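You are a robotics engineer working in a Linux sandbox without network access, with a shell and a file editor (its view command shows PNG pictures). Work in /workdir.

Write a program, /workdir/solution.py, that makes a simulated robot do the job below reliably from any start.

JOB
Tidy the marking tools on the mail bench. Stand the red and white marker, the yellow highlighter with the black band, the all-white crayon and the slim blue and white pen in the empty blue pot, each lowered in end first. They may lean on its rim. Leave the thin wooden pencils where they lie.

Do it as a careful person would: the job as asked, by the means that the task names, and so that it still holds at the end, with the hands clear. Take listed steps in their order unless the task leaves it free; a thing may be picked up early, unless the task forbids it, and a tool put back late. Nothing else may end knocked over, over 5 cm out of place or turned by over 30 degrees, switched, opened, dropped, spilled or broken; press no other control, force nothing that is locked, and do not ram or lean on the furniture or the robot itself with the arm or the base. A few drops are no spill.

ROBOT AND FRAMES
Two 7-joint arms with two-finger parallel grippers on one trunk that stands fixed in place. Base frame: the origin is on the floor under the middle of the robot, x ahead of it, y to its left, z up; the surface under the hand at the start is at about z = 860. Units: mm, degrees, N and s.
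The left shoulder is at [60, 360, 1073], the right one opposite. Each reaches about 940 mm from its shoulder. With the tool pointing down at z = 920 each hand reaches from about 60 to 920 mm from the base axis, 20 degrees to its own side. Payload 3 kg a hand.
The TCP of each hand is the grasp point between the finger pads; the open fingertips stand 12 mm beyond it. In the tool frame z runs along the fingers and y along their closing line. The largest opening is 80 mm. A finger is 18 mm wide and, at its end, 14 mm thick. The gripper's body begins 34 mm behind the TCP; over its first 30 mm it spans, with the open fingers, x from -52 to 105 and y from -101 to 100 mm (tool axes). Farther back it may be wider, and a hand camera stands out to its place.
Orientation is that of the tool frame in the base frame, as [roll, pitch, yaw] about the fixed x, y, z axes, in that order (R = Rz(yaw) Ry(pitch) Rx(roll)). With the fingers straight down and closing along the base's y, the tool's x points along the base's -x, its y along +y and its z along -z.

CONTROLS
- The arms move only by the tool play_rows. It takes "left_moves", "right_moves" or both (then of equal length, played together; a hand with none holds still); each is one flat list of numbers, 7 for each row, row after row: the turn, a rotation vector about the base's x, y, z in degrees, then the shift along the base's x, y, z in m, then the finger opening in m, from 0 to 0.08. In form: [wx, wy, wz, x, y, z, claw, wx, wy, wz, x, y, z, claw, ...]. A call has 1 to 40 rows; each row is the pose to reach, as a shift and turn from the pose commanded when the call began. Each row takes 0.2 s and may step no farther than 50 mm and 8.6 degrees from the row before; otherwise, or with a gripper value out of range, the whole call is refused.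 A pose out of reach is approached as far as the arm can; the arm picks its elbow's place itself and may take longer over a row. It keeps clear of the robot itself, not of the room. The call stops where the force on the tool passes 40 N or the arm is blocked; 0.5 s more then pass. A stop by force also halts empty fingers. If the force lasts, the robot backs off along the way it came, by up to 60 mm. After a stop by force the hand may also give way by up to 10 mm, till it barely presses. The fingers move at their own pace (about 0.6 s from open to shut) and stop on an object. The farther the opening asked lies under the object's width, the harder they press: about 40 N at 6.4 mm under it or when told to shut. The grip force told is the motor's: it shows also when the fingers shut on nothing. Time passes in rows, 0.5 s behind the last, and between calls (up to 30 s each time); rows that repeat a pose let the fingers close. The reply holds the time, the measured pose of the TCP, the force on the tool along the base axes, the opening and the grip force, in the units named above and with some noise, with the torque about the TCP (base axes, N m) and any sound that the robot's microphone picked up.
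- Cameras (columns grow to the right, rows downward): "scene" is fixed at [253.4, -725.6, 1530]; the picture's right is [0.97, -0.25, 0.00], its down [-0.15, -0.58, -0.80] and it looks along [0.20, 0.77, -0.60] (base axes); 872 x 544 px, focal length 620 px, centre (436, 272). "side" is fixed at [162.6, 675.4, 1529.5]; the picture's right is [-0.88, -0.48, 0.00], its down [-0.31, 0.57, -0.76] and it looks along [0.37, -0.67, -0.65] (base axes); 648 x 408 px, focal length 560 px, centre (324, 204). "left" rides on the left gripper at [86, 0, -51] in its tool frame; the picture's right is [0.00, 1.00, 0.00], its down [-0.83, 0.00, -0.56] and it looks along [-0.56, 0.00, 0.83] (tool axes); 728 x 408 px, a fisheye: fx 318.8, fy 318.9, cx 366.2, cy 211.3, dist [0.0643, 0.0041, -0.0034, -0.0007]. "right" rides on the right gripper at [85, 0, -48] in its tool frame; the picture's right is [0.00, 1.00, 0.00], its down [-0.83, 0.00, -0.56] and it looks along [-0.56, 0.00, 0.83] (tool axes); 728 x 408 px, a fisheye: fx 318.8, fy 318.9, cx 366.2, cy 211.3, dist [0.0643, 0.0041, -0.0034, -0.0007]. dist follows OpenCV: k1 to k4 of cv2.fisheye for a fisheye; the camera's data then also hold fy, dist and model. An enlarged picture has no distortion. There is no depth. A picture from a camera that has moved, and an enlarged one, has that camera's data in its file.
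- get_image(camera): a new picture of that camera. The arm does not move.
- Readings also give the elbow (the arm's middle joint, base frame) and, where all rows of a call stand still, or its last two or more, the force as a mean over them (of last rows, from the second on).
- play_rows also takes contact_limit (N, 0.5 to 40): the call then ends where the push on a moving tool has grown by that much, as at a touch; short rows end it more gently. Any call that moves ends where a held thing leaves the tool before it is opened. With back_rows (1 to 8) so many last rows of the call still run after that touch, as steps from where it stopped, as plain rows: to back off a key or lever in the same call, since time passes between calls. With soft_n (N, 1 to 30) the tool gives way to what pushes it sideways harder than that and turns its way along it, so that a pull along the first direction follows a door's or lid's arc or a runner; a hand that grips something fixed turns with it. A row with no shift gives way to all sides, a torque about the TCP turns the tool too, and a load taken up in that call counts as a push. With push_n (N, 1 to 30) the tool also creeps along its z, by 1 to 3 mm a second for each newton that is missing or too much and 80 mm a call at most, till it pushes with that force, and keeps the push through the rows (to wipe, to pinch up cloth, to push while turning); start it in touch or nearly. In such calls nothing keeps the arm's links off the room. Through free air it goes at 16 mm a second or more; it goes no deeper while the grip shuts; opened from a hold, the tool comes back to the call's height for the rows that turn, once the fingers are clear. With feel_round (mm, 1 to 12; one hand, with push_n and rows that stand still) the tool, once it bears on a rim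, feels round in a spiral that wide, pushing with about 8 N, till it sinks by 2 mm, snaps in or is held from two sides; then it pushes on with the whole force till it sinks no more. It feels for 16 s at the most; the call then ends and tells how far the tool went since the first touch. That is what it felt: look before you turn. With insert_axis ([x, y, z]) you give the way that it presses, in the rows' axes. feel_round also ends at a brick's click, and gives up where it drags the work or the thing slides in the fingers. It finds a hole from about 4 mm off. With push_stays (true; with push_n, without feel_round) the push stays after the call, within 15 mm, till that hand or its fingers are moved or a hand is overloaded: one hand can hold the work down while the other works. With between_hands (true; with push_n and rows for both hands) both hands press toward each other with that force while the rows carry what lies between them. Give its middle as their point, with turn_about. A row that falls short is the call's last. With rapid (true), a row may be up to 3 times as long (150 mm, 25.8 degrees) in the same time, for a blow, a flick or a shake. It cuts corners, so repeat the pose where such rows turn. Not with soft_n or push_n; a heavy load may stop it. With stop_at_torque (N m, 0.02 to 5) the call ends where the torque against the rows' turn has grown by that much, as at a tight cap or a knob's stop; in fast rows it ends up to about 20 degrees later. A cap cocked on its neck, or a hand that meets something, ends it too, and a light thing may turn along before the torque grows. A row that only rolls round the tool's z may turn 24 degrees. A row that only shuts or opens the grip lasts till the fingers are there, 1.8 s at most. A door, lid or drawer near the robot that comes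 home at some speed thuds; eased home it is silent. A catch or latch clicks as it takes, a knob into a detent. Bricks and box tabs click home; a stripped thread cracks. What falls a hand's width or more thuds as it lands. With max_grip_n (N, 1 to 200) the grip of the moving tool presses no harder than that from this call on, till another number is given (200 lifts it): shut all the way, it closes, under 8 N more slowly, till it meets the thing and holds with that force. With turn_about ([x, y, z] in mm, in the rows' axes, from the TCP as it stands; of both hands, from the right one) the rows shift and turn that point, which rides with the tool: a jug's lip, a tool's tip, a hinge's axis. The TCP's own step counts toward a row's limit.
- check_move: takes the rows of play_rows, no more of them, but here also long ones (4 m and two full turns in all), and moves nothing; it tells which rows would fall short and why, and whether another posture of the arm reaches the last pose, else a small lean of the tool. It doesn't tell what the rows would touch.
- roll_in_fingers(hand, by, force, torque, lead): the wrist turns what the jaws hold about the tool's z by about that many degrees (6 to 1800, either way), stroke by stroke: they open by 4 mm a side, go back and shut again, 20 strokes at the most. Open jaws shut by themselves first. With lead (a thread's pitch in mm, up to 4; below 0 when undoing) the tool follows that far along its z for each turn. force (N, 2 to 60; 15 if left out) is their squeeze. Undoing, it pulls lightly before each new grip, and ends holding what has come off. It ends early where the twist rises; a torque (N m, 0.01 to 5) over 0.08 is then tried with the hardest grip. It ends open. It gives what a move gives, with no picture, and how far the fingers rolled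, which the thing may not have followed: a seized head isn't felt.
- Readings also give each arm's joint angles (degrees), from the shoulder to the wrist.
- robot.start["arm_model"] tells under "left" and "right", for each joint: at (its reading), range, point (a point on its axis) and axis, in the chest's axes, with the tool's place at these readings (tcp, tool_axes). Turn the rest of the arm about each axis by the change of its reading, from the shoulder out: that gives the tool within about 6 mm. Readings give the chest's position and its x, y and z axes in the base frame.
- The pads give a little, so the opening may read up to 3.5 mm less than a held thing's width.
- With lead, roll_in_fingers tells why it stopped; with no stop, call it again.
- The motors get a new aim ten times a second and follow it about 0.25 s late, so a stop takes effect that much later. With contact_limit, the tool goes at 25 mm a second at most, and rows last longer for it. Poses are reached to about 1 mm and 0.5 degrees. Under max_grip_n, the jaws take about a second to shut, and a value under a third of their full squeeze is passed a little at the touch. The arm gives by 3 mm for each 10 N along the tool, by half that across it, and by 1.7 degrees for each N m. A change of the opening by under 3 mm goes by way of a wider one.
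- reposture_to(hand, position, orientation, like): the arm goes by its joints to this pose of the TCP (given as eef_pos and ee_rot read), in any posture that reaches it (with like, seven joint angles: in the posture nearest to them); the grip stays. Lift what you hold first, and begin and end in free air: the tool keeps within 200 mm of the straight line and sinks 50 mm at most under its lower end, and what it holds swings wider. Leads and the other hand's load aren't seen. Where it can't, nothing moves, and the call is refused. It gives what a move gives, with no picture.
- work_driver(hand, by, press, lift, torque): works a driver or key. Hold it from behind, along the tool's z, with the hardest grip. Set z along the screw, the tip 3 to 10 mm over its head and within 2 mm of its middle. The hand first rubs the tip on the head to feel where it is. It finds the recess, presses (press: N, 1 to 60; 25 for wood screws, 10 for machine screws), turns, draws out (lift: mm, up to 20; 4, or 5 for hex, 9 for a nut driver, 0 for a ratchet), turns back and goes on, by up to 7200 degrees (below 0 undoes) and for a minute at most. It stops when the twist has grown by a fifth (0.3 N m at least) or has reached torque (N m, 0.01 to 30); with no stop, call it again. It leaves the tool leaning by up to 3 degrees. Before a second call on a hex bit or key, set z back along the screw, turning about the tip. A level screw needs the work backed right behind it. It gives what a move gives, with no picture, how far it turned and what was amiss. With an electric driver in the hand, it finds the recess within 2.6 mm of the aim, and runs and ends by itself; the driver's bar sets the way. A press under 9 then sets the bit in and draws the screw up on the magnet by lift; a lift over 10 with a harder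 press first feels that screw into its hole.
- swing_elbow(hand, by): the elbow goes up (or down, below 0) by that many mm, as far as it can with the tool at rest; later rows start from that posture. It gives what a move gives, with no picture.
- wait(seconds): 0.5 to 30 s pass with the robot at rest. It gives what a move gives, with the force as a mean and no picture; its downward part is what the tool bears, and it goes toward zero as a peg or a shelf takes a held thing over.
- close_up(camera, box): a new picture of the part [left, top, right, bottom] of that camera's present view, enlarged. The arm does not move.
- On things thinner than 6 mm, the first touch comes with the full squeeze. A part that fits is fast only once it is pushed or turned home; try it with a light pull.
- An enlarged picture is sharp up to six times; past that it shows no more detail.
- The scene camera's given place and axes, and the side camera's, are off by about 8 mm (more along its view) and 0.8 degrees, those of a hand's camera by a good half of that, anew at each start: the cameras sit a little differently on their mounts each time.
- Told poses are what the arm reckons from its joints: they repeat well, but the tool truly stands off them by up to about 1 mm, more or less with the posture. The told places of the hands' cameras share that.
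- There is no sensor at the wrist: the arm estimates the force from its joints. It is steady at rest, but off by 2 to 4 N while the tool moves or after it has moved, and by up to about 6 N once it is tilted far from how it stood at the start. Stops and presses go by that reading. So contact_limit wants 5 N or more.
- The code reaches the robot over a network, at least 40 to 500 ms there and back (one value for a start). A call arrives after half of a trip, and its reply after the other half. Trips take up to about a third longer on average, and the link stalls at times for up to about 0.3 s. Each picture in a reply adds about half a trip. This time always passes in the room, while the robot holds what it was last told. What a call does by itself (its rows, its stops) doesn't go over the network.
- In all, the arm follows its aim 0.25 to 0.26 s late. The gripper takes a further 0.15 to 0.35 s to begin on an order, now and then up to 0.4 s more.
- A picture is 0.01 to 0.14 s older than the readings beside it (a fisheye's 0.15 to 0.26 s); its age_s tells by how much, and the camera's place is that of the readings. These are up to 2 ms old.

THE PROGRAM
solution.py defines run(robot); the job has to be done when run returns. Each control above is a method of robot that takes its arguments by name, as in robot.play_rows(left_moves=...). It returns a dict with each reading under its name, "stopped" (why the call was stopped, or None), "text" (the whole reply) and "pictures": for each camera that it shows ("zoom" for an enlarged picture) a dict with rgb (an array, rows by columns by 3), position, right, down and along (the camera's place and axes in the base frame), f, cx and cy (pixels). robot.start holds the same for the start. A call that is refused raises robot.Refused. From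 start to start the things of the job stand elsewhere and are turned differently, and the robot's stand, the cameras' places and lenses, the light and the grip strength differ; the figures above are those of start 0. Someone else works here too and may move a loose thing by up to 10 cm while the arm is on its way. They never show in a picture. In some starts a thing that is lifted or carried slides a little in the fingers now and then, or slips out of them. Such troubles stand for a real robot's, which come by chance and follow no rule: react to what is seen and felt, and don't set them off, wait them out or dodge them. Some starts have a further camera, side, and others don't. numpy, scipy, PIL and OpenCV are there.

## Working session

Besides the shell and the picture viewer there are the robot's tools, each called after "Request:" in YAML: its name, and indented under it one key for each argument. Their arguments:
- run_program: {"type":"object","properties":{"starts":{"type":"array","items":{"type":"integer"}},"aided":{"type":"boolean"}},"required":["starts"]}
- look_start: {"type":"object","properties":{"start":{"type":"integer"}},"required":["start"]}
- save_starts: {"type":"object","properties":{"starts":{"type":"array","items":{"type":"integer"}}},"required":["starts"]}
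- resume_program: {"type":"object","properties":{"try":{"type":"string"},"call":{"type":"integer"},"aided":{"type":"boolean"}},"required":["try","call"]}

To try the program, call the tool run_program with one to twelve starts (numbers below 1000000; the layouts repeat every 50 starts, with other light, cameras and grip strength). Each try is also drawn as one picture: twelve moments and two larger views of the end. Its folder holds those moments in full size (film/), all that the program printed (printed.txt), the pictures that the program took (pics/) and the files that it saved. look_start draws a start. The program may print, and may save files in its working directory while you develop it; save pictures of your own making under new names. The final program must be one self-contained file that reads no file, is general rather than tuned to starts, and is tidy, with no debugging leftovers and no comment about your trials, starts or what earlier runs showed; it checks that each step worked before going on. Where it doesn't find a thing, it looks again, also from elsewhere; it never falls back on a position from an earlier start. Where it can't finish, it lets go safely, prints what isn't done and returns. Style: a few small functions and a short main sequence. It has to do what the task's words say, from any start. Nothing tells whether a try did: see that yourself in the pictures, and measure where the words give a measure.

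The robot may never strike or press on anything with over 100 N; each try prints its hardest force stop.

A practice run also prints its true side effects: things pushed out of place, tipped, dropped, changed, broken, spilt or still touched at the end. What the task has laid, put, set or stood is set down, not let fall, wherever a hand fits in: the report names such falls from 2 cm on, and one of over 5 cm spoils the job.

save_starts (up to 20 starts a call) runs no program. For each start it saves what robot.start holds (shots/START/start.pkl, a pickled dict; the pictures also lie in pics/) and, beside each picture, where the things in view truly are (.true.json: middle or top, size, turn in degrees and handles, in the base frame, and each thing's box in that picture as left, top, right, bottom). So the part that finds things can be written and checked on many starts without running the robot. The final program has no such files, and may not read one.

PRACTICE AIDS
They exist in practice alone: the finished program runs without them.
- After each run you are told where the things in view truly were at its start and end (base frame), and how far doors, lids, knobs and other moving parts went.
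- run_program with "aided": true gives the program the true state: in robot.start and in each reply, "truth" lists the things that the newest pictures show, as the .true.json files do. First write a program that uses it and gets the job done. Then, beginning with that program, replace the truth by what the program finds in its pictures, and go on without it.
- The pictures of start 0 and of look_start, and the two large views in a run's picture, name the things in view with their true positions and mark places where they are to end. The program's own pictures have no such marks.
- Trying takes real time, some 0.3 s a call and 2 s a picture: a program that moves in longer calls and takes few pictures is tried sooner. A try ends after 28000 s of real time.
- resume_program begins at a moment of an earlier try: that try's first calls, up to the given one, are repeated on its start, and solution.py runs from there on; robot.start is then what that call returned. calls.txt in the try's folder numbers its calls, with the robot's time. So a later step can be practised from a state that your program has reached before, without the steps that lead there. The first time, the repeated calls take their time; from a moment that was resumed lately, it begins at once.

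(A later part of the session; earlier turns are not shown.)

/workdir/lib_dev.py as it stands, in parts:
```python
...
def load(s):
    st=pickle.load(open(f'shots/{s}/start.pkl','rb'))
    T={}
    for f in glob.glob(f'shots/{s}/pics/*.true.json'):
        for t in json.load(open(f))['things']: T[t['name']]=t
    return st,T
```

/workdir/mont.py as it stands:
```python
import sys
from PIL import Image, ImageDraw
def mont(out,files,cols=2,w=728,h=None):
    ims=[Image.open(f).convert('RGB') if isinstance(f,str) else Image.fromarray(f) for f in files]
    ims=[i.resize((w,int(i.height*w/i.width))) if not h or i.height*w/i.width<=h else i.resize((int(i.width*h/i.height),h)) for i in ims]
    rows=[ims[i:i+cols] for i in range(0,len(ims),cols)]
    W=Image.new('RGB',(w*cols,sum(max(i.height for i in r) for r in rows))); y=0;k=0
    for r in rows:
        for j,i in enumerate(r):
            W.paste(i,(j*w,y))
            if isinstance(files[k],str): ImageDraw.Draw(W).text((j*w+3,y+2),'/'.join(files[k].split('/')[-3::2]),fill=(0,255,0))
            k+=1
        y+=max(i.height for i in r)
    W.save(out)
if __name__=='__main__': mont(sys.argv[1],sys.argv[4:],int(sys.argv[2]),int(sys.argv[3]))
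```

```bash
cd /workdir && ls && cat p1_head.py p2_arm.py
```

```text
exp.py
kin.py
lib_dev.py
mont.py
motion.py
o0.txt
o1.txt
p1_head.py
p2_arm.py
p4_plan.py
pics
runs
shots
solution.py
start0
stub.py
t.py
"""Stand the marker, the highlighter, the crayon and the pen in the blue pot.

A tool is gripped near one end with the hand tilted, swung upright and lowered till it meets the
pot's floor. All seeing is done with the two hand cameras: the idle hand watches the working one.

Lengths are in mm, angles in degrees. A pose is [x, y, z, roll, pitch, yaw]; a tool's place is the
pair of its ends, cap first.
"""
from collections import namedtuple
from itertools import combinations, product

import cv2
import numpy as np
from scipy import ndimage
from scipy.optimize import least_squares
from scipy.spatial import cKDTree
from scipy.spatial.transform import Rotation as Rot

RED, YELLOW, BLUE, WHITE, BLACK = range(5)
Tool = namedtuple("Tool", "name length radius bands")  # bands: (share of the length at its end, colour)
MARKER = Tool("marker", 135, 8.0, ((0.33, RED), (0.55, WHITE), (0.75, RED), (1, WHITE)))
HIGHLIGHTER = Tool("highlighter", 135, 7.5, ((0.55, YELLOW), (0.75, BLACK), (1, YELLOW)))
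CRAYON = Tool("crayon", 115, 7.0, ((1, WHITE),))
PEN = Tool("pen", 135, 4.5, ((0.33, BLUE), (0.55, WHITE), (0.75, BLUE), (1, WHITE)))
TOOLS = MARKER, HIGHLIGHTER, CRAYON, PEN

BENCH = 860.0
FREE_DEPTH = 460.0  # behind this distance from the bench's front edge stand the tall machines
POT_RADIUS, POT_BORE = 36.0, 33.0
POT_FLOOR, POT_RIM = BENCH + 4, BENCH + 90
TRAVEL = BENCH + 215  # a hand this high passes over the filled pot
UP = np.array([0.0, 0.0, 1.0])


def unit(vectors):
    return vectors / np.linalg.norm(vectors, axis=-1, keepdims=True)


def heading(degrees):
    angle = np.radians(degrees)
    return np.stack([np.cos(angle), np.sin(angle), np.zeros_like(angle)], -1)


def turn_of(poses):
    return Rot.from_euler("xyz", np.asarray(poses)[..., 3:], degrees=True)


def unwrapped(angles, yaw):
    """The same roll, pitch and yaw, counted so that the roll is near 180 and the yaw near `yaw`."""
    middle = np.array([180.0, 0.0, yaw])
    return (angles - middle + 180) % 360 - 180 + middle


def shifted(pose, by):
    return pose + np.r_[by, 0, 0, 0]


def steps_between(start, end, mm=40.0, degrees=7.5):
    """Poses from one pose (or batch of poses) to another, each within one row of the one before."""
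    span = np.atleast_2d(end - start)
    turn = np.abs(span[:, 3]) + np.linalg.norm(span[:, 4:], axis=1)
    count = max(np.linalg.norm(span[:, :3], axis=1).max() / mm, turn.max() / degrees)
    return np.linspace(start, end, int(count) + 2)[1:]


# ---------------------------------------------------------------- arms

class Arm:
    """One arm: its latest readings, its moves and a model of its joints."""

    def __init__(self, robot, name):
        self.robot, self.name, self.side = robot, name, 1 if name == "left" else -1
        self.model = {key: np.array(value) for key, value in robot.start["arm_model"][name].items()}
        self.mount_error = np.zeros(6)
        self.opening = min(robot.start[name + "_width"], 80.0)
        self.read(robot.start, 180.0)
        self.first_pose, self.first_view = self.pose, View(self, robot.start["pictures"][name])

    def read(self, reply, yaw):
        self.pose = np.r_[reply[self.name + "_eef_pos"], unwrapped(reply[self.name + "_ee_rot"], yaw)]
        self.joints = np.array(reply[self.name + "_joint angles"])
        self.width = reply[self.name + "_width"]

    def rows(self, path):
        turns = (turn_of(path) * turn_of(self.pose).inv()).as_rotvec(degrees=True)
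        rows = np.c_[turns, (path - self.pose)[:, :3] / 1000, np.full(len(path), self.opening / 1000)]
        return {self.name + "_moves": rows.ravel().tolist()}

    def path(self, goals, *step):
        corners = np.array([self.pose, *goals])
        return np.concatenate([*(steps_between(a, b, *step) for a, b in zip(corners, corners[1:])), corners[-1:]])

    def move(self, *goals, opening=None, mm=40.0, **limits):
        """Go through the poses; true if the last one was reached without a stop."""
        self.opening = self.opening if opening is None else opening
        path = self.path(goals, mm)
        for part in np.split(path, range(40, len(path), 40)):
            reply = self.robot.play_rows(**self.rows(part), **limits)
            self.read(reply, (part[0, 5] + part[-1, 5]) / 2)
            if reply["stopped"] or np.abs(self.pose - part[-1]).max() > 5:
                return False
        return True

    def look(self, at=None):
        """A picture from this hand's camera, enlarged around the points `at` if they are given."""
        if at is not None:
            pixels = self.first_view.pixels(in_room(self.first_pose, in_hand(self.pose, at)))
            size = np.array(self.first_view.picture["rgb"].shape[1::-1])
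            low, high = np.clip([pixels.min(0), pixels.max(0)], 0, size).astype(int)
            if min(high - low) > 30:
                reply = self.robot.close_up(camera=self.name, box=np.r_[low, high].tolist())
                return View(self, reply["pictures"]["zoom"])
        return View(self, self.robot.get_image(camera=self.name)["pictures"][self.name])

    def can_follow(self, goals):
        return "short" not in self.robot.check_move(**self.rows(self.path(goals, 200.0, 30.0)))["text"]

    def reckon(self, joints):
        """For a batch of joint angles: the TCP, the tool's turn, and each joint's point and axis."""
        model = self.model
        turn, shift, points, axes = Rot.identity(len(joints)), self.robot.start["chest position"], [], []
        for point, axis, angle in zip(model["point"], model["axis"], (joints - model["at"]).T):
            points.append(turn.apply(point) + shift)
            axes.append(turn.apply(axis))
            turn = turn * Rot.from_rotvec(np.outer(angle, axis), degrees=True)
            shift = points[-1] - turn.apply(point)
        tool = turn * Rot.from_matrix(model["tool_axes"].T)
        return turn.apply(model["tcp"]) + shift, tool, np.stack(points, 1), np.stack(axes, 1)

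    def rehearse(self, routes, back):
        """For each route the least room that a joint keeps to its limit; below 0 if it can't be followed
        or swings the wrist beyond x = `back`."""
        joints = np.tile(self.joints, (len(routes), 1))
        low, high = self.model["range"].T
        corners = [np.tile(self.pose, (len(routes), 1)), *np.swapaxes(routes, 0, 1)]
        spare = np.full(len(routes), 90.0)
        for goal in np.concatenate([steps_between(a, b, 50.0, 12.0) for a, b in zip(corners, corners[1:])]):
            before, aim = joints, turn_of(goal)
            for _ in range(3):
                tcp, turn, points, axes = self.reckon(joints)
                error = np.c_[goal[:, :3] - tcp, (aim * turn.inv()).as_rotvec() * 300]
                effect = np.concatenate([np.cross(axes, tcp[:, None] - points), axes * 300], 2)
                step = effect @ np.linalg.solve(effect.swapaxes(1, 2) @ effect + 20 * np.eye(6), error[..., None])
                joints = np.clip(joints + np.degrees(step[..., 0]), low, high)
            spare = np.minimum(spare, np.minimum(joints - low, high - joints).min(1))
            lost = (np.linalg.norm(error, axis=1) > 12) | (np.abs(joints - before).max(1) > 35)
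            spare[lost | (tcp[:, 0] + aim.apply(WRIST[:3])[:, 0] + WRIST[3] > back)] = -90
        return spare
```

```bash
cd /workdir && cat p4_plan.py stub.py lib_dev.py; nproc; free -g
```

```text
# ---------------------------------------------------------------- planning

WRIST = 0, 0, -250, 58


def hand_balls(opening):
    """Balls (x, y, z, radius) that fill out the hand, in the tool frame."""
    fingers = [(x, side * (opening / 2 + y), z, 7) for side in (-1, 1) for x in (-4, 4)
               for y, z in ((7, 7), (7, -3), (13, -14), (19, -24), (19, -32))]
    body = [(0, y, -60, 26) for y in range(-78, 79, 26)] + [(0, y, -47, 13) for y in (-90, 90)]
    fittings = [(-40, -9, -55, 16), (-40, 9, -55, 16), (93, 0, -69, 23)]
    wrist = [(0, -55, -125, 48), (0, 55, -125, 48), (0, 0, -180, 58), WRIST]
    return np.array(fingers + body + fittings + wrist, float)


def gap_to_things(bench, points, but):
    """Distance from each point to the nearest thing on the bench, the tool `but` aside."""
    off_wall = np.linalg.norm(points[..., :2] - bench.pot[:2], axis=-1) - POT_RADIUS
    gaps = [np.hypot(off_wall, np.maximum(points[..., 2] - POT_RIM, 0)), bench.back - points[..., 0],
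            bench.clutter.query(points, distance_upper_bound=90)[0] - 4]
    for tool, (start, end) in {**bench.lying, **bench.standing}.items():
        if tool != but:
            along = np.clip((points - start) @ unit(end - start), 4, tool.length - 4)[..., None]
            gaps.append(np.linalg.norm(points - start - along * unit(end - start), axis=-1) - tool.radius)
    return np.min(gaps, axis=0)


def hand_gap(bench, poses, opening, but):
    """How far the hand keeps from all things at each of the poses."""
    balls = hand_balls(opening)
    centres = poses[:, None, :3] + balls[:, :3] @ turn_of(poses).as_matrix().swapaxes(1, 2)
    return (gap_to_things(bench, centres, but) - balls[:, 3]).min(1)


def grasp_pose(tool, ends, tilt, inset, yaw):
    """The pose that grips a lying tool `inset` from one end, the fingers slanting along it about as `yaw` says."""
    near, far = sorted(ends, key=lambda end: end @ heading(yaw))
    along = unit(far - near)
    tip_depth = 12 * np.cos(np.radians(tilt)) + 9 * np.sin(np.radians(tilt))
    place = near + along * (inset - 2) + UP * (tip_depth - tool.radius)
    return np.r_[place, unwrapped([180, -tilt, np.degrees(np.arctan2(along[1], along[0]))], yaw)]


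def in_hand(pose, ends):
    return turn_of(pose).inv().apply(ends - pose[:3])


def in_room(pose, grip):
    return turn_of(pose).apply(grip) + pose[:3]


def free_lanes(bench, tool):
    """Straight ways down into the pot: their feet, their upward directions and their gaps."""
    reach = POT_BORE - tool.radius - 3.5
    spots = [share * reach * heading(angle) for share in (0.4, 0.7, 1) for angle in np.arange(0.0, 360, 30)]
    feet, mouths = np.array([pair for pair in product(spots, spots)
                             if np.linalg.norm(pair[0] - pair[1]) < 16]).swapaxes(0, 1)
    rising = unit(mouths - feet + UP * (POT_RIM - POT_FLOOR))
    feet = feet + np.r_[bench.pot[:2], POT_FLOOR]
    lines = feet[:, None] + np.arange(10, 150, 10)[:, None] * rising[:, None]
    gaps = gap_to_things(bench, lines, tool).min(1) - tool.radius
    best = gaps >= min(gaps.max() - 3, 4)
    return feet[best], rising[best], gaps[best]


def placements(bench, tool, grip, yaws):
    """For each yaw of the hand the best way into the pot: (merit, pose above it, pose at its floor)."""
    top, tip = sorted(grip, key=np.linalg.norm)
    pitch = np.degrees(np.arctan2(*(tip - top)[[0, 2]]))
    feet, rising, gaps = free_lanes(bench, tool)
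    aside = (feet + rising * tool.length - bench.pot) @ bench.seat(tool)
    for yaw in yaws:
        upright = turn_of([0, 0, 0, 180, pitch, yaw])
        turns = Rot.from_rotvec(np.cross(upright.apply(unit(top - tip)), rising)) * upright
        poses = np.c_[feet - turns.apply(tip), unwrapped(turns.as_euler("xyz", degrees=True), yaw)]
        room = np.min([hand_gap(bench, poses + np.pad(rising * rise, ((0, 0), (0, 3))), 2 * tool.radius + 4, tool)
                       for rise in (0, 20)], axis=0)
        merit = np.minimum(gaps, 6) + np.minimum(room, 6) + 0.1 * aside
        best = merit.argmax()
        if room[best] > -8:
            yield merit[best], shifted(poses[best], rising[best] * 150), poses[best]


def best_route(bench, options):
    """Of the options (merit, arm, poses, ...) the best that its arm can follow, or None."""
    ranked = []
    for arm in bench.arms:
        own = [option for option in options if option[1] is arm]
        spares = arm.rehearse(np.array([option[2] for option in own]), bench.back) if own else []
        ranked += [(option[0] + 0.5 * min(spare, 14), option) for option, spare in zip(own, spares) if spare >= 0]
    ranked.sort(key=lambda pair: -pair[0])
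    return next((option[1:] for _, option in ranked[:40] if option[1].can_follow(option[2])), None)


def plan_pick(bench, tool):
    """Choose an arm and a grip that get the tool from the bench into the pot: (arm, poses, tilt, inset)."""
    ends, options, ways_in = bench.lying[tool], [], {}
    lie = np.degrees(np.arctan2(*(ends[1] - ends[0])[[1, 0]])) % 180
    deepest = tool.length - 102
    for tilt, inset, yaw in product((45, 37, 29, 20, 10), {min(deepest, 20), 12}, lie + np.array([-180, 0, 180, 360])):
        grasp = grasp_pose(tool, ends, tilt, inset, yaw)
        above = np.r_[grasp[:2], TRAVEL, grasp[3:]]
        room = hand_gap(bench, np.linspace(grasp, above, 8), 2 * tool.radius + 16, tool).min()
        if room < 1 or abs(yaw - 180) > 230:
            continue
        if (tilt, inset) not in ways_in:
            ways_in[tilt, inset] = list(placements(bench, tool, in_hand(grasp, ends), range(0, 361, 20)))
        for arm, (merit, over, down) in product(bench.arms, ways_in[tilt, inset]):
            merit += 0.5 * min(room, 12) + 0.25 * tilt + 0.2 * inset - 0.01 * abs(over[5] - yaw)
            merit += 0.01 * min(arm.side * grasp[1], 0) + 3 * arm.side * heading(over[5])[1]
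            options.append((merit, arm, [above, grasp, above, over, down], tilt, inset))
    return best_route(bench, options)


import json,time
LOG=[]; TRUTH={}
TN={MARKER:'marker',HIGHLIGHTER:'highlighter',CRAYON:'lumber crayon',PEN:'pen'}
class View:
    def __init__(self, arm, picture):
        self.arm, self.picture = arm, picture
    def pixels(self, points):
        p=self.picture
        local=(points-p['position'])@np.c_[p['right'],p['down'],p['along']]
        off=np.linalg.norm(local[...,:2],axis=-1,keepdims=True)+1e-9
        angle=np.arctan2(off,local[...,2:])
        return local[...,:2]/off*angle*np.polyval([*p['dist'][::-1],1],angle**2)*p['f']+[p['cx'],p['cy']]
class Spy:
    def __init__(s,r): s.r=r; s.start=r.start; s.Refused=r.Refused; s.last={}; s.n=0
    def __getattr__(s,n):
        def f(**k):
            r=getattr(s.r,n)(**k); s.n+=1
            TRUTH.update({t['name']:t for t in r.get('truth',[])})
            if n=='play_rows': s.last=r
            if n=='check_move' and 'short' in r['text']: print('      check:',r['text'][:200])
            return r
        return f
def snap(arm,tag,at=None):
    v=arm.look(at)
    LOG.append(dict(tag=tag,arm=arm.name,poses={a.name:a.pose.tolist() for a in ARMS},widths={a.name:a.width for a in ARMS},truth=dict(TRUTH)))
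    json.dump(LOG,open('log.json','w'))
def tends(tool): t=TRUTH[TN[tool]]; return np.array(t['centre'])+np.outer([1,-1],heading(t['yaw']))*tool.length/2
def tpot(): return np.r_[TRUTH['pencil pot']['centre'][:2],BENCH]
class Bench:
    def seat(s,t): return heading({MARKER:205.,HIGHLIGHTER:285.,CRAYON:65.,PEN:135.}[t])
def park(b,a): return np.array([400,a.side*max(480,a.side*b.pot[1]+340),1170,180,33,180-90*a.side],float)
def around(c,r,h): return c+np.array(list(product((-r,r),(-r,r),h)))
def run(robot):
    global ARMS
    robot=Spy(robot); b=Bench(); ARMS=b.arms=[Arm(robot,'left'),Arm(robot,'right')]
    for a in b.arms:
        for x,y,z,pitch,turn in[(470,170,1200,-22,0),(520,340,1200,-15,15),(420,430,1170,-5,70)]:
            a.move([x,y*a.side,z,180,pitch,180-turn*a.side]); snap(a,'survey')
    pc=TRUTH['sample parcel']['centre']; b.back=pc[0]-550+256+FREE_DEPTH; b.pot=tpot()
    b.clutter=cKDTree([[pc[0]+x,pc[1]+y,z] for x in range(-55,56,5) for y in range(-75,76,5) for z in range(870,931,10)])
    b.lying={t:tends(t) for t in TOOLS}; b.standing={}
    for a in b.arms: a.move(park(b,a))
    for tool in TOOLS:
      for attempt in range(3):
        name=tool.name
        b.lying[tool]=tends(tool); b.pot=tpot()
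        p=plan_pick(b,tool)
        if p is None: print(name,'NO PLAN'); break
        a,(up,g,_,hi,down),tilt,inset=p; o=b.arms[a.side>0]
        print(name,a.name,tilt,inset,g.round(),down.round())
        def mv(tag,*gs,**kw):
            ok=a.move(*gs,**kw); t=TRUTH[TN[tool]]; r=robot.last
            print('  ',tag,robot.n,r['time'],ok,(r['stopped'] or '')[25:90],a.width,'rel',in_hand(a.pose,np.array(t['centre'])).round(),t['centre'],t['yaw'],t['tilt'],t['foot_top_z'],'pot',tpot()[:2],'' if ok else (a.joints,a.pose.round()),[l for l in r['text'].split('\n') if 'sound' in l or 'heard' in l])
            return ok
        def moved(): return np.abs(tends(tool)-b.lying[tool]).max()>6 or np.abs(tpot()-b.pot).max()>6
        mv('up',up,opening=2*tool.radius+16); snap(a,'high '+name); snap(o,'obspot '+name,around(b.pot,140,(0,140)))
        if moved(): print('MOVED high'); a.move(park(b,a),opening=80); continue
        mv('low',shifted(g,UP*45)); snap(a,'low '+name)
        if moved(): print('MOVED low'); a.move(up,park(b,a),opening=80); continue
        mv('down',g,contact_limit=8)
        mv('shut',opening=0); grip=in_hand(a.pose,tends(tool))
        mv('lift',up)
        ok=mv('hi',hi)
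        if a.width<4 or not ok: print('LOST'); robot.wait(seconds=1); a.move(park(b,a),opening=80); snap(a,'lost '+name); snap(o,'lost '+name); continue
        snap(a,'held '+name); snap(o,'obs '+name,around(b.pot,70,(0,300)))
        if np.abs(tpot()-b.pot).max()>3:
            print('POT MOVED'); robot.wait(seconds=2); d=tpot()-b.pot; hi=shifted(hi,d); down=shifted(down,d); b.pot=tpot(); b.standing={k:v+d for k,v in b.standing.items()}; mv('hi',hi)
        ax=unit((hi-down)[:3])
        mv('mid',shifted(down,ax*95),mm=15); snap(o,'obsmid '+name,around(b.pot,60,(0,240)))
        mv('in',shifted(down,-ax*4),contact_limit=7)
        b.standing[tool]=in_room(a.pose,grip); del b.lying[tool]
        mv('open',opening=2*tool.radius+5)
        mv('back',shifted(down,ax*60),mm=12)
        for dx in(-70,70):
            v=np.r_[0,0,0,180,-15,180-90*a.side]; v[:3]=b.pot+[dx,40*a.side,300]-turn_of(v).apply([86,0,-50])
            mv('top',v,opening=80); snap(a,'top '+name,around(b.pot,70,(0,140)))
        mv('park',park(b,a))
        break
import pickle, json, glob, numpy as np
NAMES=['marker','highlighter','lumber crayon','pen','pencil pot','sample parcel']
def load(s):
    st=pickle.load(open(f'shots/{s}/start.pkl','rb'))
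    T={}
    for f in glob.glob(f'shots/{s}/pics/*.true.json'):
        for t in json.load(open(f))['things']: T[t['name']]=t
    return st,T
2
               total        used        free      shared  buff/cache   available
Mem:               3           0           3           0           0           3
Swap:              0           0           0
```

```bash
cd /workdir && ls runs; cat runs/004_start1/printed.txt | cut -c1-260 | awk '!seen[$0]++' | head -70; ls runs/004_start4/pics | grep png | tr '\n' ' '
```

```text
002_start0
003_start0
003_start1
003_start2
003_start3
004_start1
004_start10
004_start4
004_start5
004_start6
004_start7
004_start8
004_start9
marker left 29 20 [544. -12. 875. 180. -29. 212.] [ 369. -150.  980.  164.   56.   66.]
   up 16 23.7 True  32.1 rel [-56.   0. 205.] [502.0, -38.0, 868.0] -148.0 0 [860.0, 876.0] pot [ 391. -145.]  []
   low 19 25.6 True  32.1 rel [18.  1. 70.] [502.0, -38.0, 868.0] -148.0 0 [860.0, 876.0] pot [ 391. -145.]  []
   down 21 28.4 True  32.1 rel [39. -0. 31.] [502.0, -38.0, 868.0] -148.0 0 [860.0, 876.0] pot [ 391. -145.]  []
   shut 22 29.6 True  12.1 rel [39.  1. 31.] [502.0, -37.0, 868.0] -148.0 0 [860.0, 876.0] pot [ 391. -145.]  []
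   lift 23 31.3 True  12.1 rel [39.  0. 30.] [502.0, -38.0, 1067.0] -148.0 0 [1059.0, 1075.0] pot [ 391. -145.]  []
   hi 24 37.1 True  12.1 rel [41. -0. 30.] [351.0, -160.0, 1077.0] 12.0 86 [1009.0, 1145.0] pot [ 391. -145.]  []
   mid 27 39.1 True  12.1 rel [41.  1. 30.] [361.0, -158.0, 1023.0] 14.0 86 [955.0, 1091.0] pot [ 391. -145.]  []
   in 29 44.0 False nd): the force on the tool changed by as much as was asked; the c 12.1 rel [41.  0. 30.] [377.0, -155.0, 932.0] 11.0 87 [864.0, 1000.0] pot [ 391. -145.] (array([  57.1,    8. ,   -2.5,  130.7,  104.4,   34.5, -141.6]), array([ 370., -150.,
   open 30 45.5 True  21.1 rel [42. -2. 27.] [375.0, -151.0, 932.0] -6.0 90 [864.0, 999.0] pot [ 391. -145.]  []
   back 31 47.2 True  21.1 rel [94. -3. 55.] [373.0, -150.0, 931.0] -9.0 90 [864.0, 999.0] pot [ 391. -145.]  []
   top 32 50.6 True  79.8 rel [-16.  51. 159.] [373.0, -150.0, 931.0] -9.0 90 [864.0, 999.0] pot [ 391. -145.]  []
   top 34 52.4 True  79.8 rel [-17. -88. 159.] [373.0, -150.0, 931.0] -9.0 90 [864.0, 999.0] pot [ 391. -145.]  []
   park 36 56.7 True  79.8 rel [-399.  -27.  543.] [373.0, -150.0, 931.0] -9.0 90 [864.0, 999.0] pot [ 391. -145.]  []
      check: right hand would fall short: row 8, 9, 10, 11, 12 (row 8: joint 2, 7 at its end (1 is at the shoulder); short by 1.0 mm and 8.0 degrees; another posture of the arm reaches the last pose)
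      check: right hand would fall short: row 8, 9, 10, 11, 12, 13 (row 8: joint 2, 7 at its end (1 is at the shoulder); short by 2.0 mm and 9.0 degrees; another posture of the arm reaches the last pose)
      check: right hand would fall short: row 9, 10, 11, 12 (row 9: joint 2, 7 at its end (1 is at the shoulder); short by 95.0 mm and 2.0 degrees; another posture of the arm reaches the last pose)
      check: right hand would fall short: row 8, 9, 10, 11, 12 (row 8: joint 2, 7 at its end (1 is at the shoulder); short by 2.0 mm and 3.0 degrees; another posture of the arm reaches the last pose)
      check: right hand would fall short: row 8, 9, 10, 11, 12, 13 (row 8: joint 2, 7 at its end (1 is at the shoulder); short by 1.0 mm and 8.0 degrees; another posture of the arm reaches the last pose)
      check: right hand would fall short: row 9, 10, 11 (row 9: the arm would meet the robot's body; short by 28.0 mm and 0.0 degrees; another posture of the arm reaches the last pose)
      check: right hand would fall short: row 8, 9, 10, 11, 12, 13, 14 (row 8: joint 2, 7 at its end (1 is at the shoulder); short by 2.0 mm and 9.0 degrees; another posture of the arm reaches the last pose)
      check: right hand would fall short: row 9, 10, 11 (row 9: joint 2, 7 at its end (1 is at the shoulder); short by 34.0 mm and 1.0 degrees; another posture of the arm reaches the last pose)
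highlighter NO PLAN
crayon right 45 12 [277. -81. 875. 180. -45. 273.] [ 407. -145.  969.  186.   45.  304.]
   up 78 66.5 True  29.9 rel [-113.    0.  181.] [279.0, -128.0, 867.0] -87.0 0 [860.0, 875.0] pot [ 391. -145.]  []
   low 81 68.3 True  29.9 rel [-4. -0. 70.] [279.0, -128.0, 867.0] -87.0 0 [860.0, 875.0] pot [ 391. -145.]  []
   down 83 71.0 True  29.9 rel [28. -0. 40.] [279.0, -128.0, 867.0] -87.0 0 [860.0, 875.0] pot [ 391. -145.]  []
   shut 84 72.2 True  12.3 rel [29. -0. 39.] [279.0, -128.0, 868.0] -87.0 1 [860.0, 875.0] pot [ 391. -145.]  []
   lift 85 74.0 True  12.3 rel [29.  0. 39.] [279.0, -128.0, 1068.0] -87.0 0 [1060.0, 1075.0] pot [ 391. -145.]  []
   hi 86 77.6 True  12.3 rel [29.  0. 40.] [397.0, -142.0, 1070.0] 36.0 90 [1013.0, 1128.0] pot [ 391. -145.]  []
   mid 89 79.5 True  12.3 rel [29. -0. 39.] [400.0, -140.0, 1015.0] 30.0 90 [957.0, 1073.0] pot [ 391. -145.]  []
   in 91 84.4 False and): the force on the tool changed by as much as was asked; the  12.3 rel [29.  0. 39.] [407.0, -137.0, 922.0] 29.0 90 [864.0, 980.0] pot [ 391. -145.] (array([  37.1,   -8.9,  -21.1,  148.1,   49.2,   60.5, -138.5]), array([ 408., -145., 
   open 92 85.4 True  19.2 rel [29. -1. 39.] [408.0, -136.0, 922.0] 30.0 90 [864.0, 979.0] pot [ 391. -145.]  []
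   back 93 87.2 True  19.2 rel [72. -6. 82.] [411.0, -134.0, 921.0] 17.0 90 [864.0, 979.0] pot [ 391. -145.]  []
   top 94 90.2 True  80.0 rel [-24. -89. 167.] [411.0, -134.0, 921.0] 17.0 90 [864.0, 979.0] pot [ 391. -145.]  []
   top 96 91.9 True  80.0 rel [-25.  50. 167.] [411.0, -134.0, 921.0] 17.0 90 [864.0, 979.0] pot [ 391. -145.]  []
   park 98 95.0 True  80.0 rel [-158.  -10.  400.] [411.0, -134.0, 921.0] 17.0 90 [864.0, 979.0] pot [ 391. -145.]  []
pen left 45 20 [414. 147. 874. 180. -45. 155.] [ 374. -109.  978.  174.   54.   96.]
   up 100 102.1 True  24.8 rel [-115.   -1.  184.] [369.0, 168.0, 864.0] -25.0 0 [860.0, 869.0] pot [ 391. -145.]  []
   low 103 104.0 True  24.8 rel [-5.  0. 74.] [369.0, 168.0, 864.0] -25.0 0 [860.0, 869.0] pot [ 391. -145.]  []
   down 105 106.7 True  24.8 rel [28. -0. 44.] [369.0, 168.0, 864.0] -25.0 0 [860.0, 869.0] pot [ 391. -145.]  []
   shut 106 107.9 True  6.4 rel [29.  0. 43.] [369.0, 168.0, 865.0] -25.0 0 [860.0, 869.0] pot [ 391. -145.]  []
   lift 107 109.7 True  6.4 rel [28.  0. 43.] [367.0, 169.0, 1064.0] -25.0 0 [1059.0, 1068.0] pot [ 391. -145.]  []
   hi 108 113.9 True  6.4 rel [29. -0. 43.] [368.0, -104.0, 1076.0] 122.0 99 [1009.0, 1144.0] pot [ 391. -145.]  []
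   mid 111 115.8 True  6.4 rel [28.  0. 44.] [372.0, -113.0, 1023.0] 119.0 99 [955.0, 1090.0] pot [ 391. -145.]  []
   in 113 120.6 False nd): the force on the tool changed by as much as was asked; the c 6.4 rel [29.  0. 43.] [381.0, -125.0, 931.0] 120.0 99 [864.0, 999.0] pot [ 391. -145.] (array([  87.5,    4.1,  -30.5,  134.9,  122. ,   21. , -138.3]), array([ 375., -108.
   open 114 121.6 True  14.4 rel [30.  2. 42.] [383.0, -123.0, 931.0] 109.0 100 [864.0, 999.0] pot [ 391. -145.]  []
   back 115 123.4 True  14.4 rel [71.  6. 83.] [385.0, -123.0, 931.0] 107.0 102 [864.0, 998.0] pot [ 391. -145.]  []
   top 116 126.3 True  79.5 rel [ 10.  63. 166.] [385.0, -123.0, 931.0] 107.0 102 [864.0, 998.0] pot [ 391. -145.]  []
   top 118 128.0 True  79.5 rel [  8. -76. 167.] [385.0, -123.0, 931.0] 107.0 102 [864.0, 998.0] pot [ 391. -145.]  []
   park 120 132.5 True  79.5 rel [-371.  -16.  532.] [385.0, -123.0, 931.0] 107.0 102 [864.0, 998.0] pot [ 391. -145.]  []
000_left.png 000_right.png 000_scene.png 000_side.png 002_left.png 004_left.png 007_left.png 009_right.png 011_right.png 014_right.png 020_left.png 021_zoom.png 024_left.png 030_left.png 031_zoom.png 034_zoom.png 040_zoom.png 043_zoom.png 048_right.png 049_zoom.png 052_right.png 058_right.png 059_zoom.png 062_zoom.png 068_zoom.png 071_zoom.png 076_left.png 077_zoom.png 080_left.png 086_left.png 087_zoom.png 090_zoom.png 096_zoom.png 099_zoom.png 104_left.png 105_zoom.png 107_left.png 113_left.png 114_zoom.png 117_zoom.png 123_zoom.png 125_zoom.png 
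```

```bash
cd /workdir && python3 mont.py /tmp/m.png 2 728 $(ls runs/004_start4/pics/*.png | grep -v 000_ | head -6)
```

```text
(no output)
```

View /tmp/m.png

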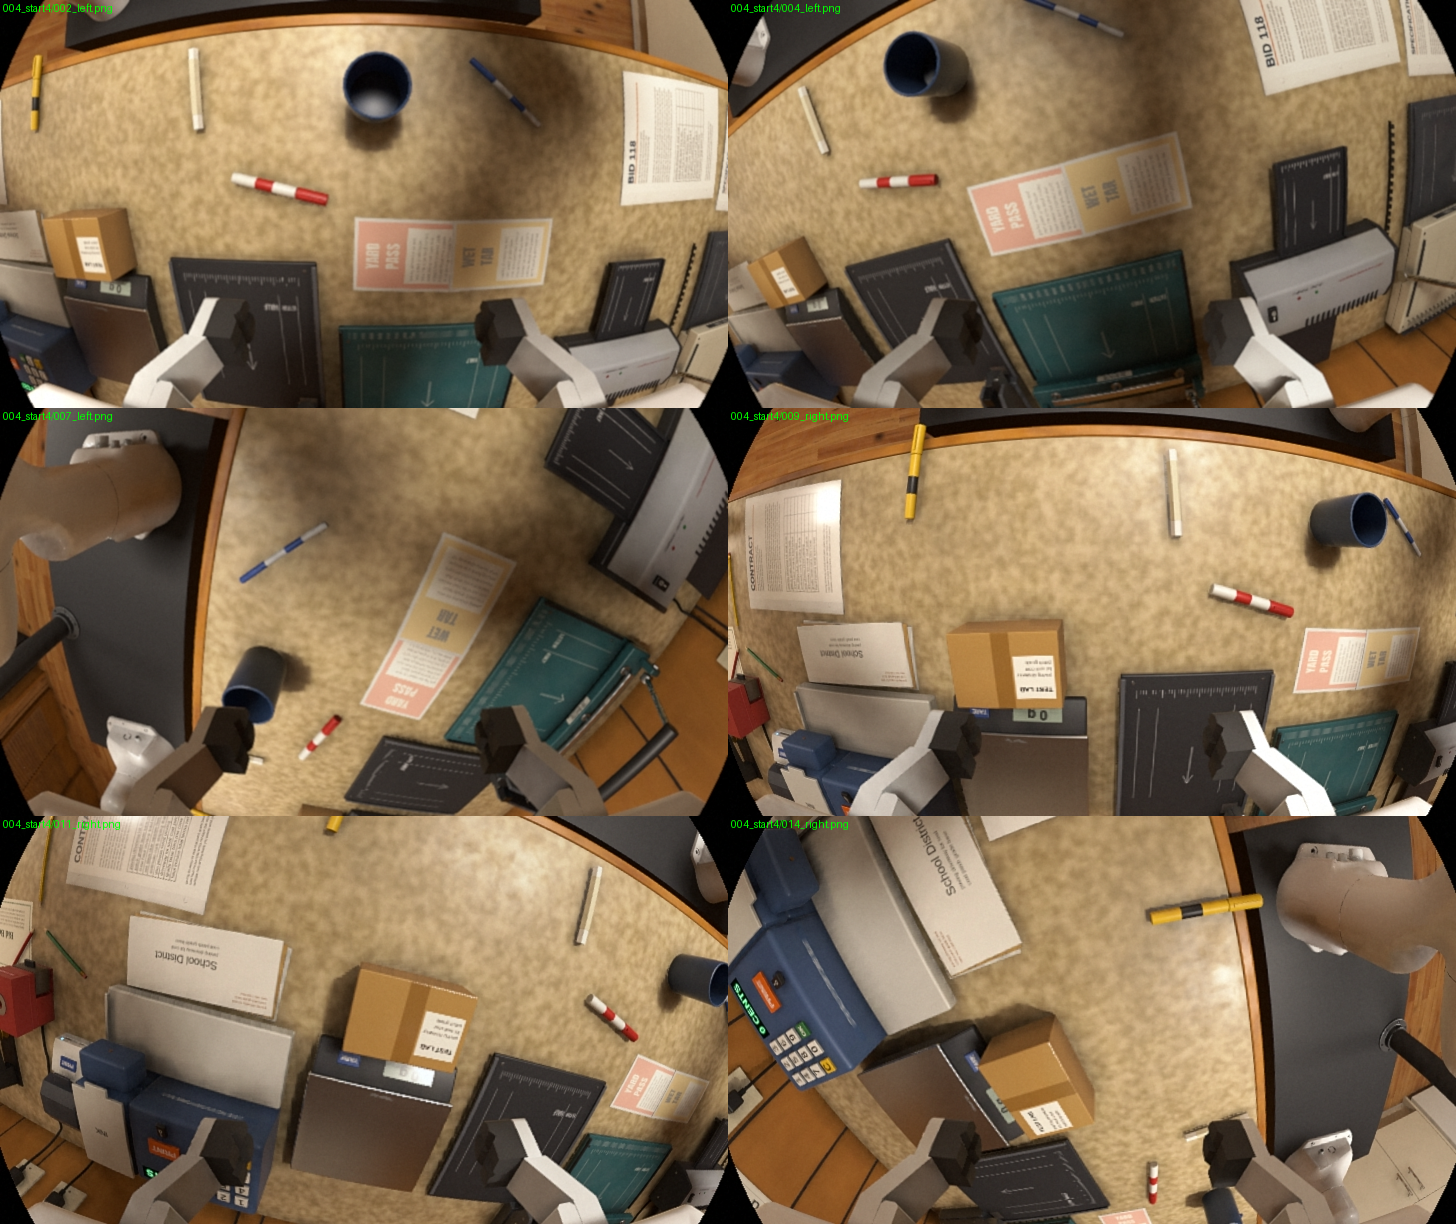

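```bash
cd /workdir && python3 mont.py /tmp/m.png 4 440 $(ls runs/004_start4/pics/*.png | grep -v 000_ | tail -16)
```

```text
(no output)
```

View /tmp/m.png

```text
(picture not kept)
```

```bash
cd /workdir && cat runs/004_start4/pics/002_left.json; echo; cat runs/004_start4/pics/021_zoom.json; echo; ls runs/004_start4/pics | head -20; python3 -c "
import json
L=json.load(open('runs/004_start4/log.json'))
print([l['tag'] for l in L])
print(json.dumps(L[-1]['truth']['pen'])); print(json.dumps(L[-1]['truth']['marker']));print(L[-1]['truth'].keys())
"; python3 -c "
import pickle
s=pickle.load(open('shots/0/start.pkl','rb'))
print({k:(v if k!='rgb' else v.shape) for k,v in s['pictures']['left'].items()})"
```

```text
{"position": [408.4, 171.4, 1278.6], "right": [-0.004, 1.0, 0.0018], "down": [0.9775, 0.0035, 0.211], "along": [0.211, 0.0026, -0.9775], "f": 318.8, "cx": 366.2, "cy": 211.3, "fy": 318.9, "dist": [0.0643, 0.0041, -0.0034, -0.0007], "model": "fisheye", "age_s": 0.208}
{"position": [399.6, -579.2, 1165.5], "right": [-1.0, 0.0026, 0.0008], "down": [0.0017, 0.3883, 0.9216], "along": [0.0021, 0.9216, -0.3883], "f": 1644.3, "cx": 237.2, "cy": 223.2, "age_s": 0.211}
000_left.json
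000_left.png
000_right.json
000_right.png
000_scene.json
000_scene.png
000_side.json
000_side.png
002_left.json
002_left.png
004_left.json
004_left.png
007_left.json
007_left.png
009_right.json
009_right.png
011_right.json
011_right.png
014_right.json
014_right.png
['survey', 'survey', 'survey', 'survey', 'survey', 'survey', 'high marker', 'obspot marker', 'low marker', 'held marker', 'obs marker', 'obsmid marker', 'top marker', 'top marker', 'high highlighter', 'obspot highlighter', 'low highlighter', 'held highlighter', 'obs highlighter', 'obsmid highlighter', 'top highlighter', 'top highlighter', 'high crayon', 'obspot crayon', 'low crayon', 'held crayon', 'obs crayon', 'obsmid crayon', 'top crayon', 'top crayon', 'high pen', 'obspot pen', 'low pen', 'held pen', 'obs pen', 'obsmid pen', 'top pen', 'top pen']
{"name": "pen", "centre": [367.0, 174.0, 926.0], "size": [135.0, 7.0, 9.0], "yaw": 96.0, "tilt": 74, "foot_top_z": [864.0, 989.0]}
{"name": "marker", "centre": [337.0, 168.0, 932.0], "size": [135.0, 13.0, 16.0], "yaw": 39.0, "tilt": 80, "foot_top_z": [864.0, 1000.0]}
dict_keys(['marker', 'pencil pot', 'highlighter', 'lumber crayon', 'pen', 'sample parcel', 'postal scale tare key', 'sign in a laminating pouch', 'postal scale', 'heavy stapler lever', 'hole punch lever', 'postage meter clear key', 'postage meter zero key', 'postage meter seven key', 'postage meter enter key', 'laminator power switch', 'postage meter four key', 'bid', 'postage meter power switch', 'sealed letter', 'postage meter one key', 'contract', 'heavy stapler', 'staple driver', 'laminator front upper roller', 'postage meter nine key'])
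{'position': array([ 522.4,  270.1, 1248.8]), 'right': array([ 7.e-04,  1.e+00, -0.e+00]), 'down': array([ 8.281e-01, -6.000e-04,  5.606e-01]), 'along': array([ 5.606e-01, -3.000e-04, -8.281e-01]), 'f': 318.8, 'cx': 366.2, 'cy': 211.3, 'fy': 318.9, 'dist': array([ 0.0643,  0.0041, -0.0034, -0.0007]), 'model': 'fisheye', 'age_s': 0.208, 'rgb': (408, 728, 3)}
```

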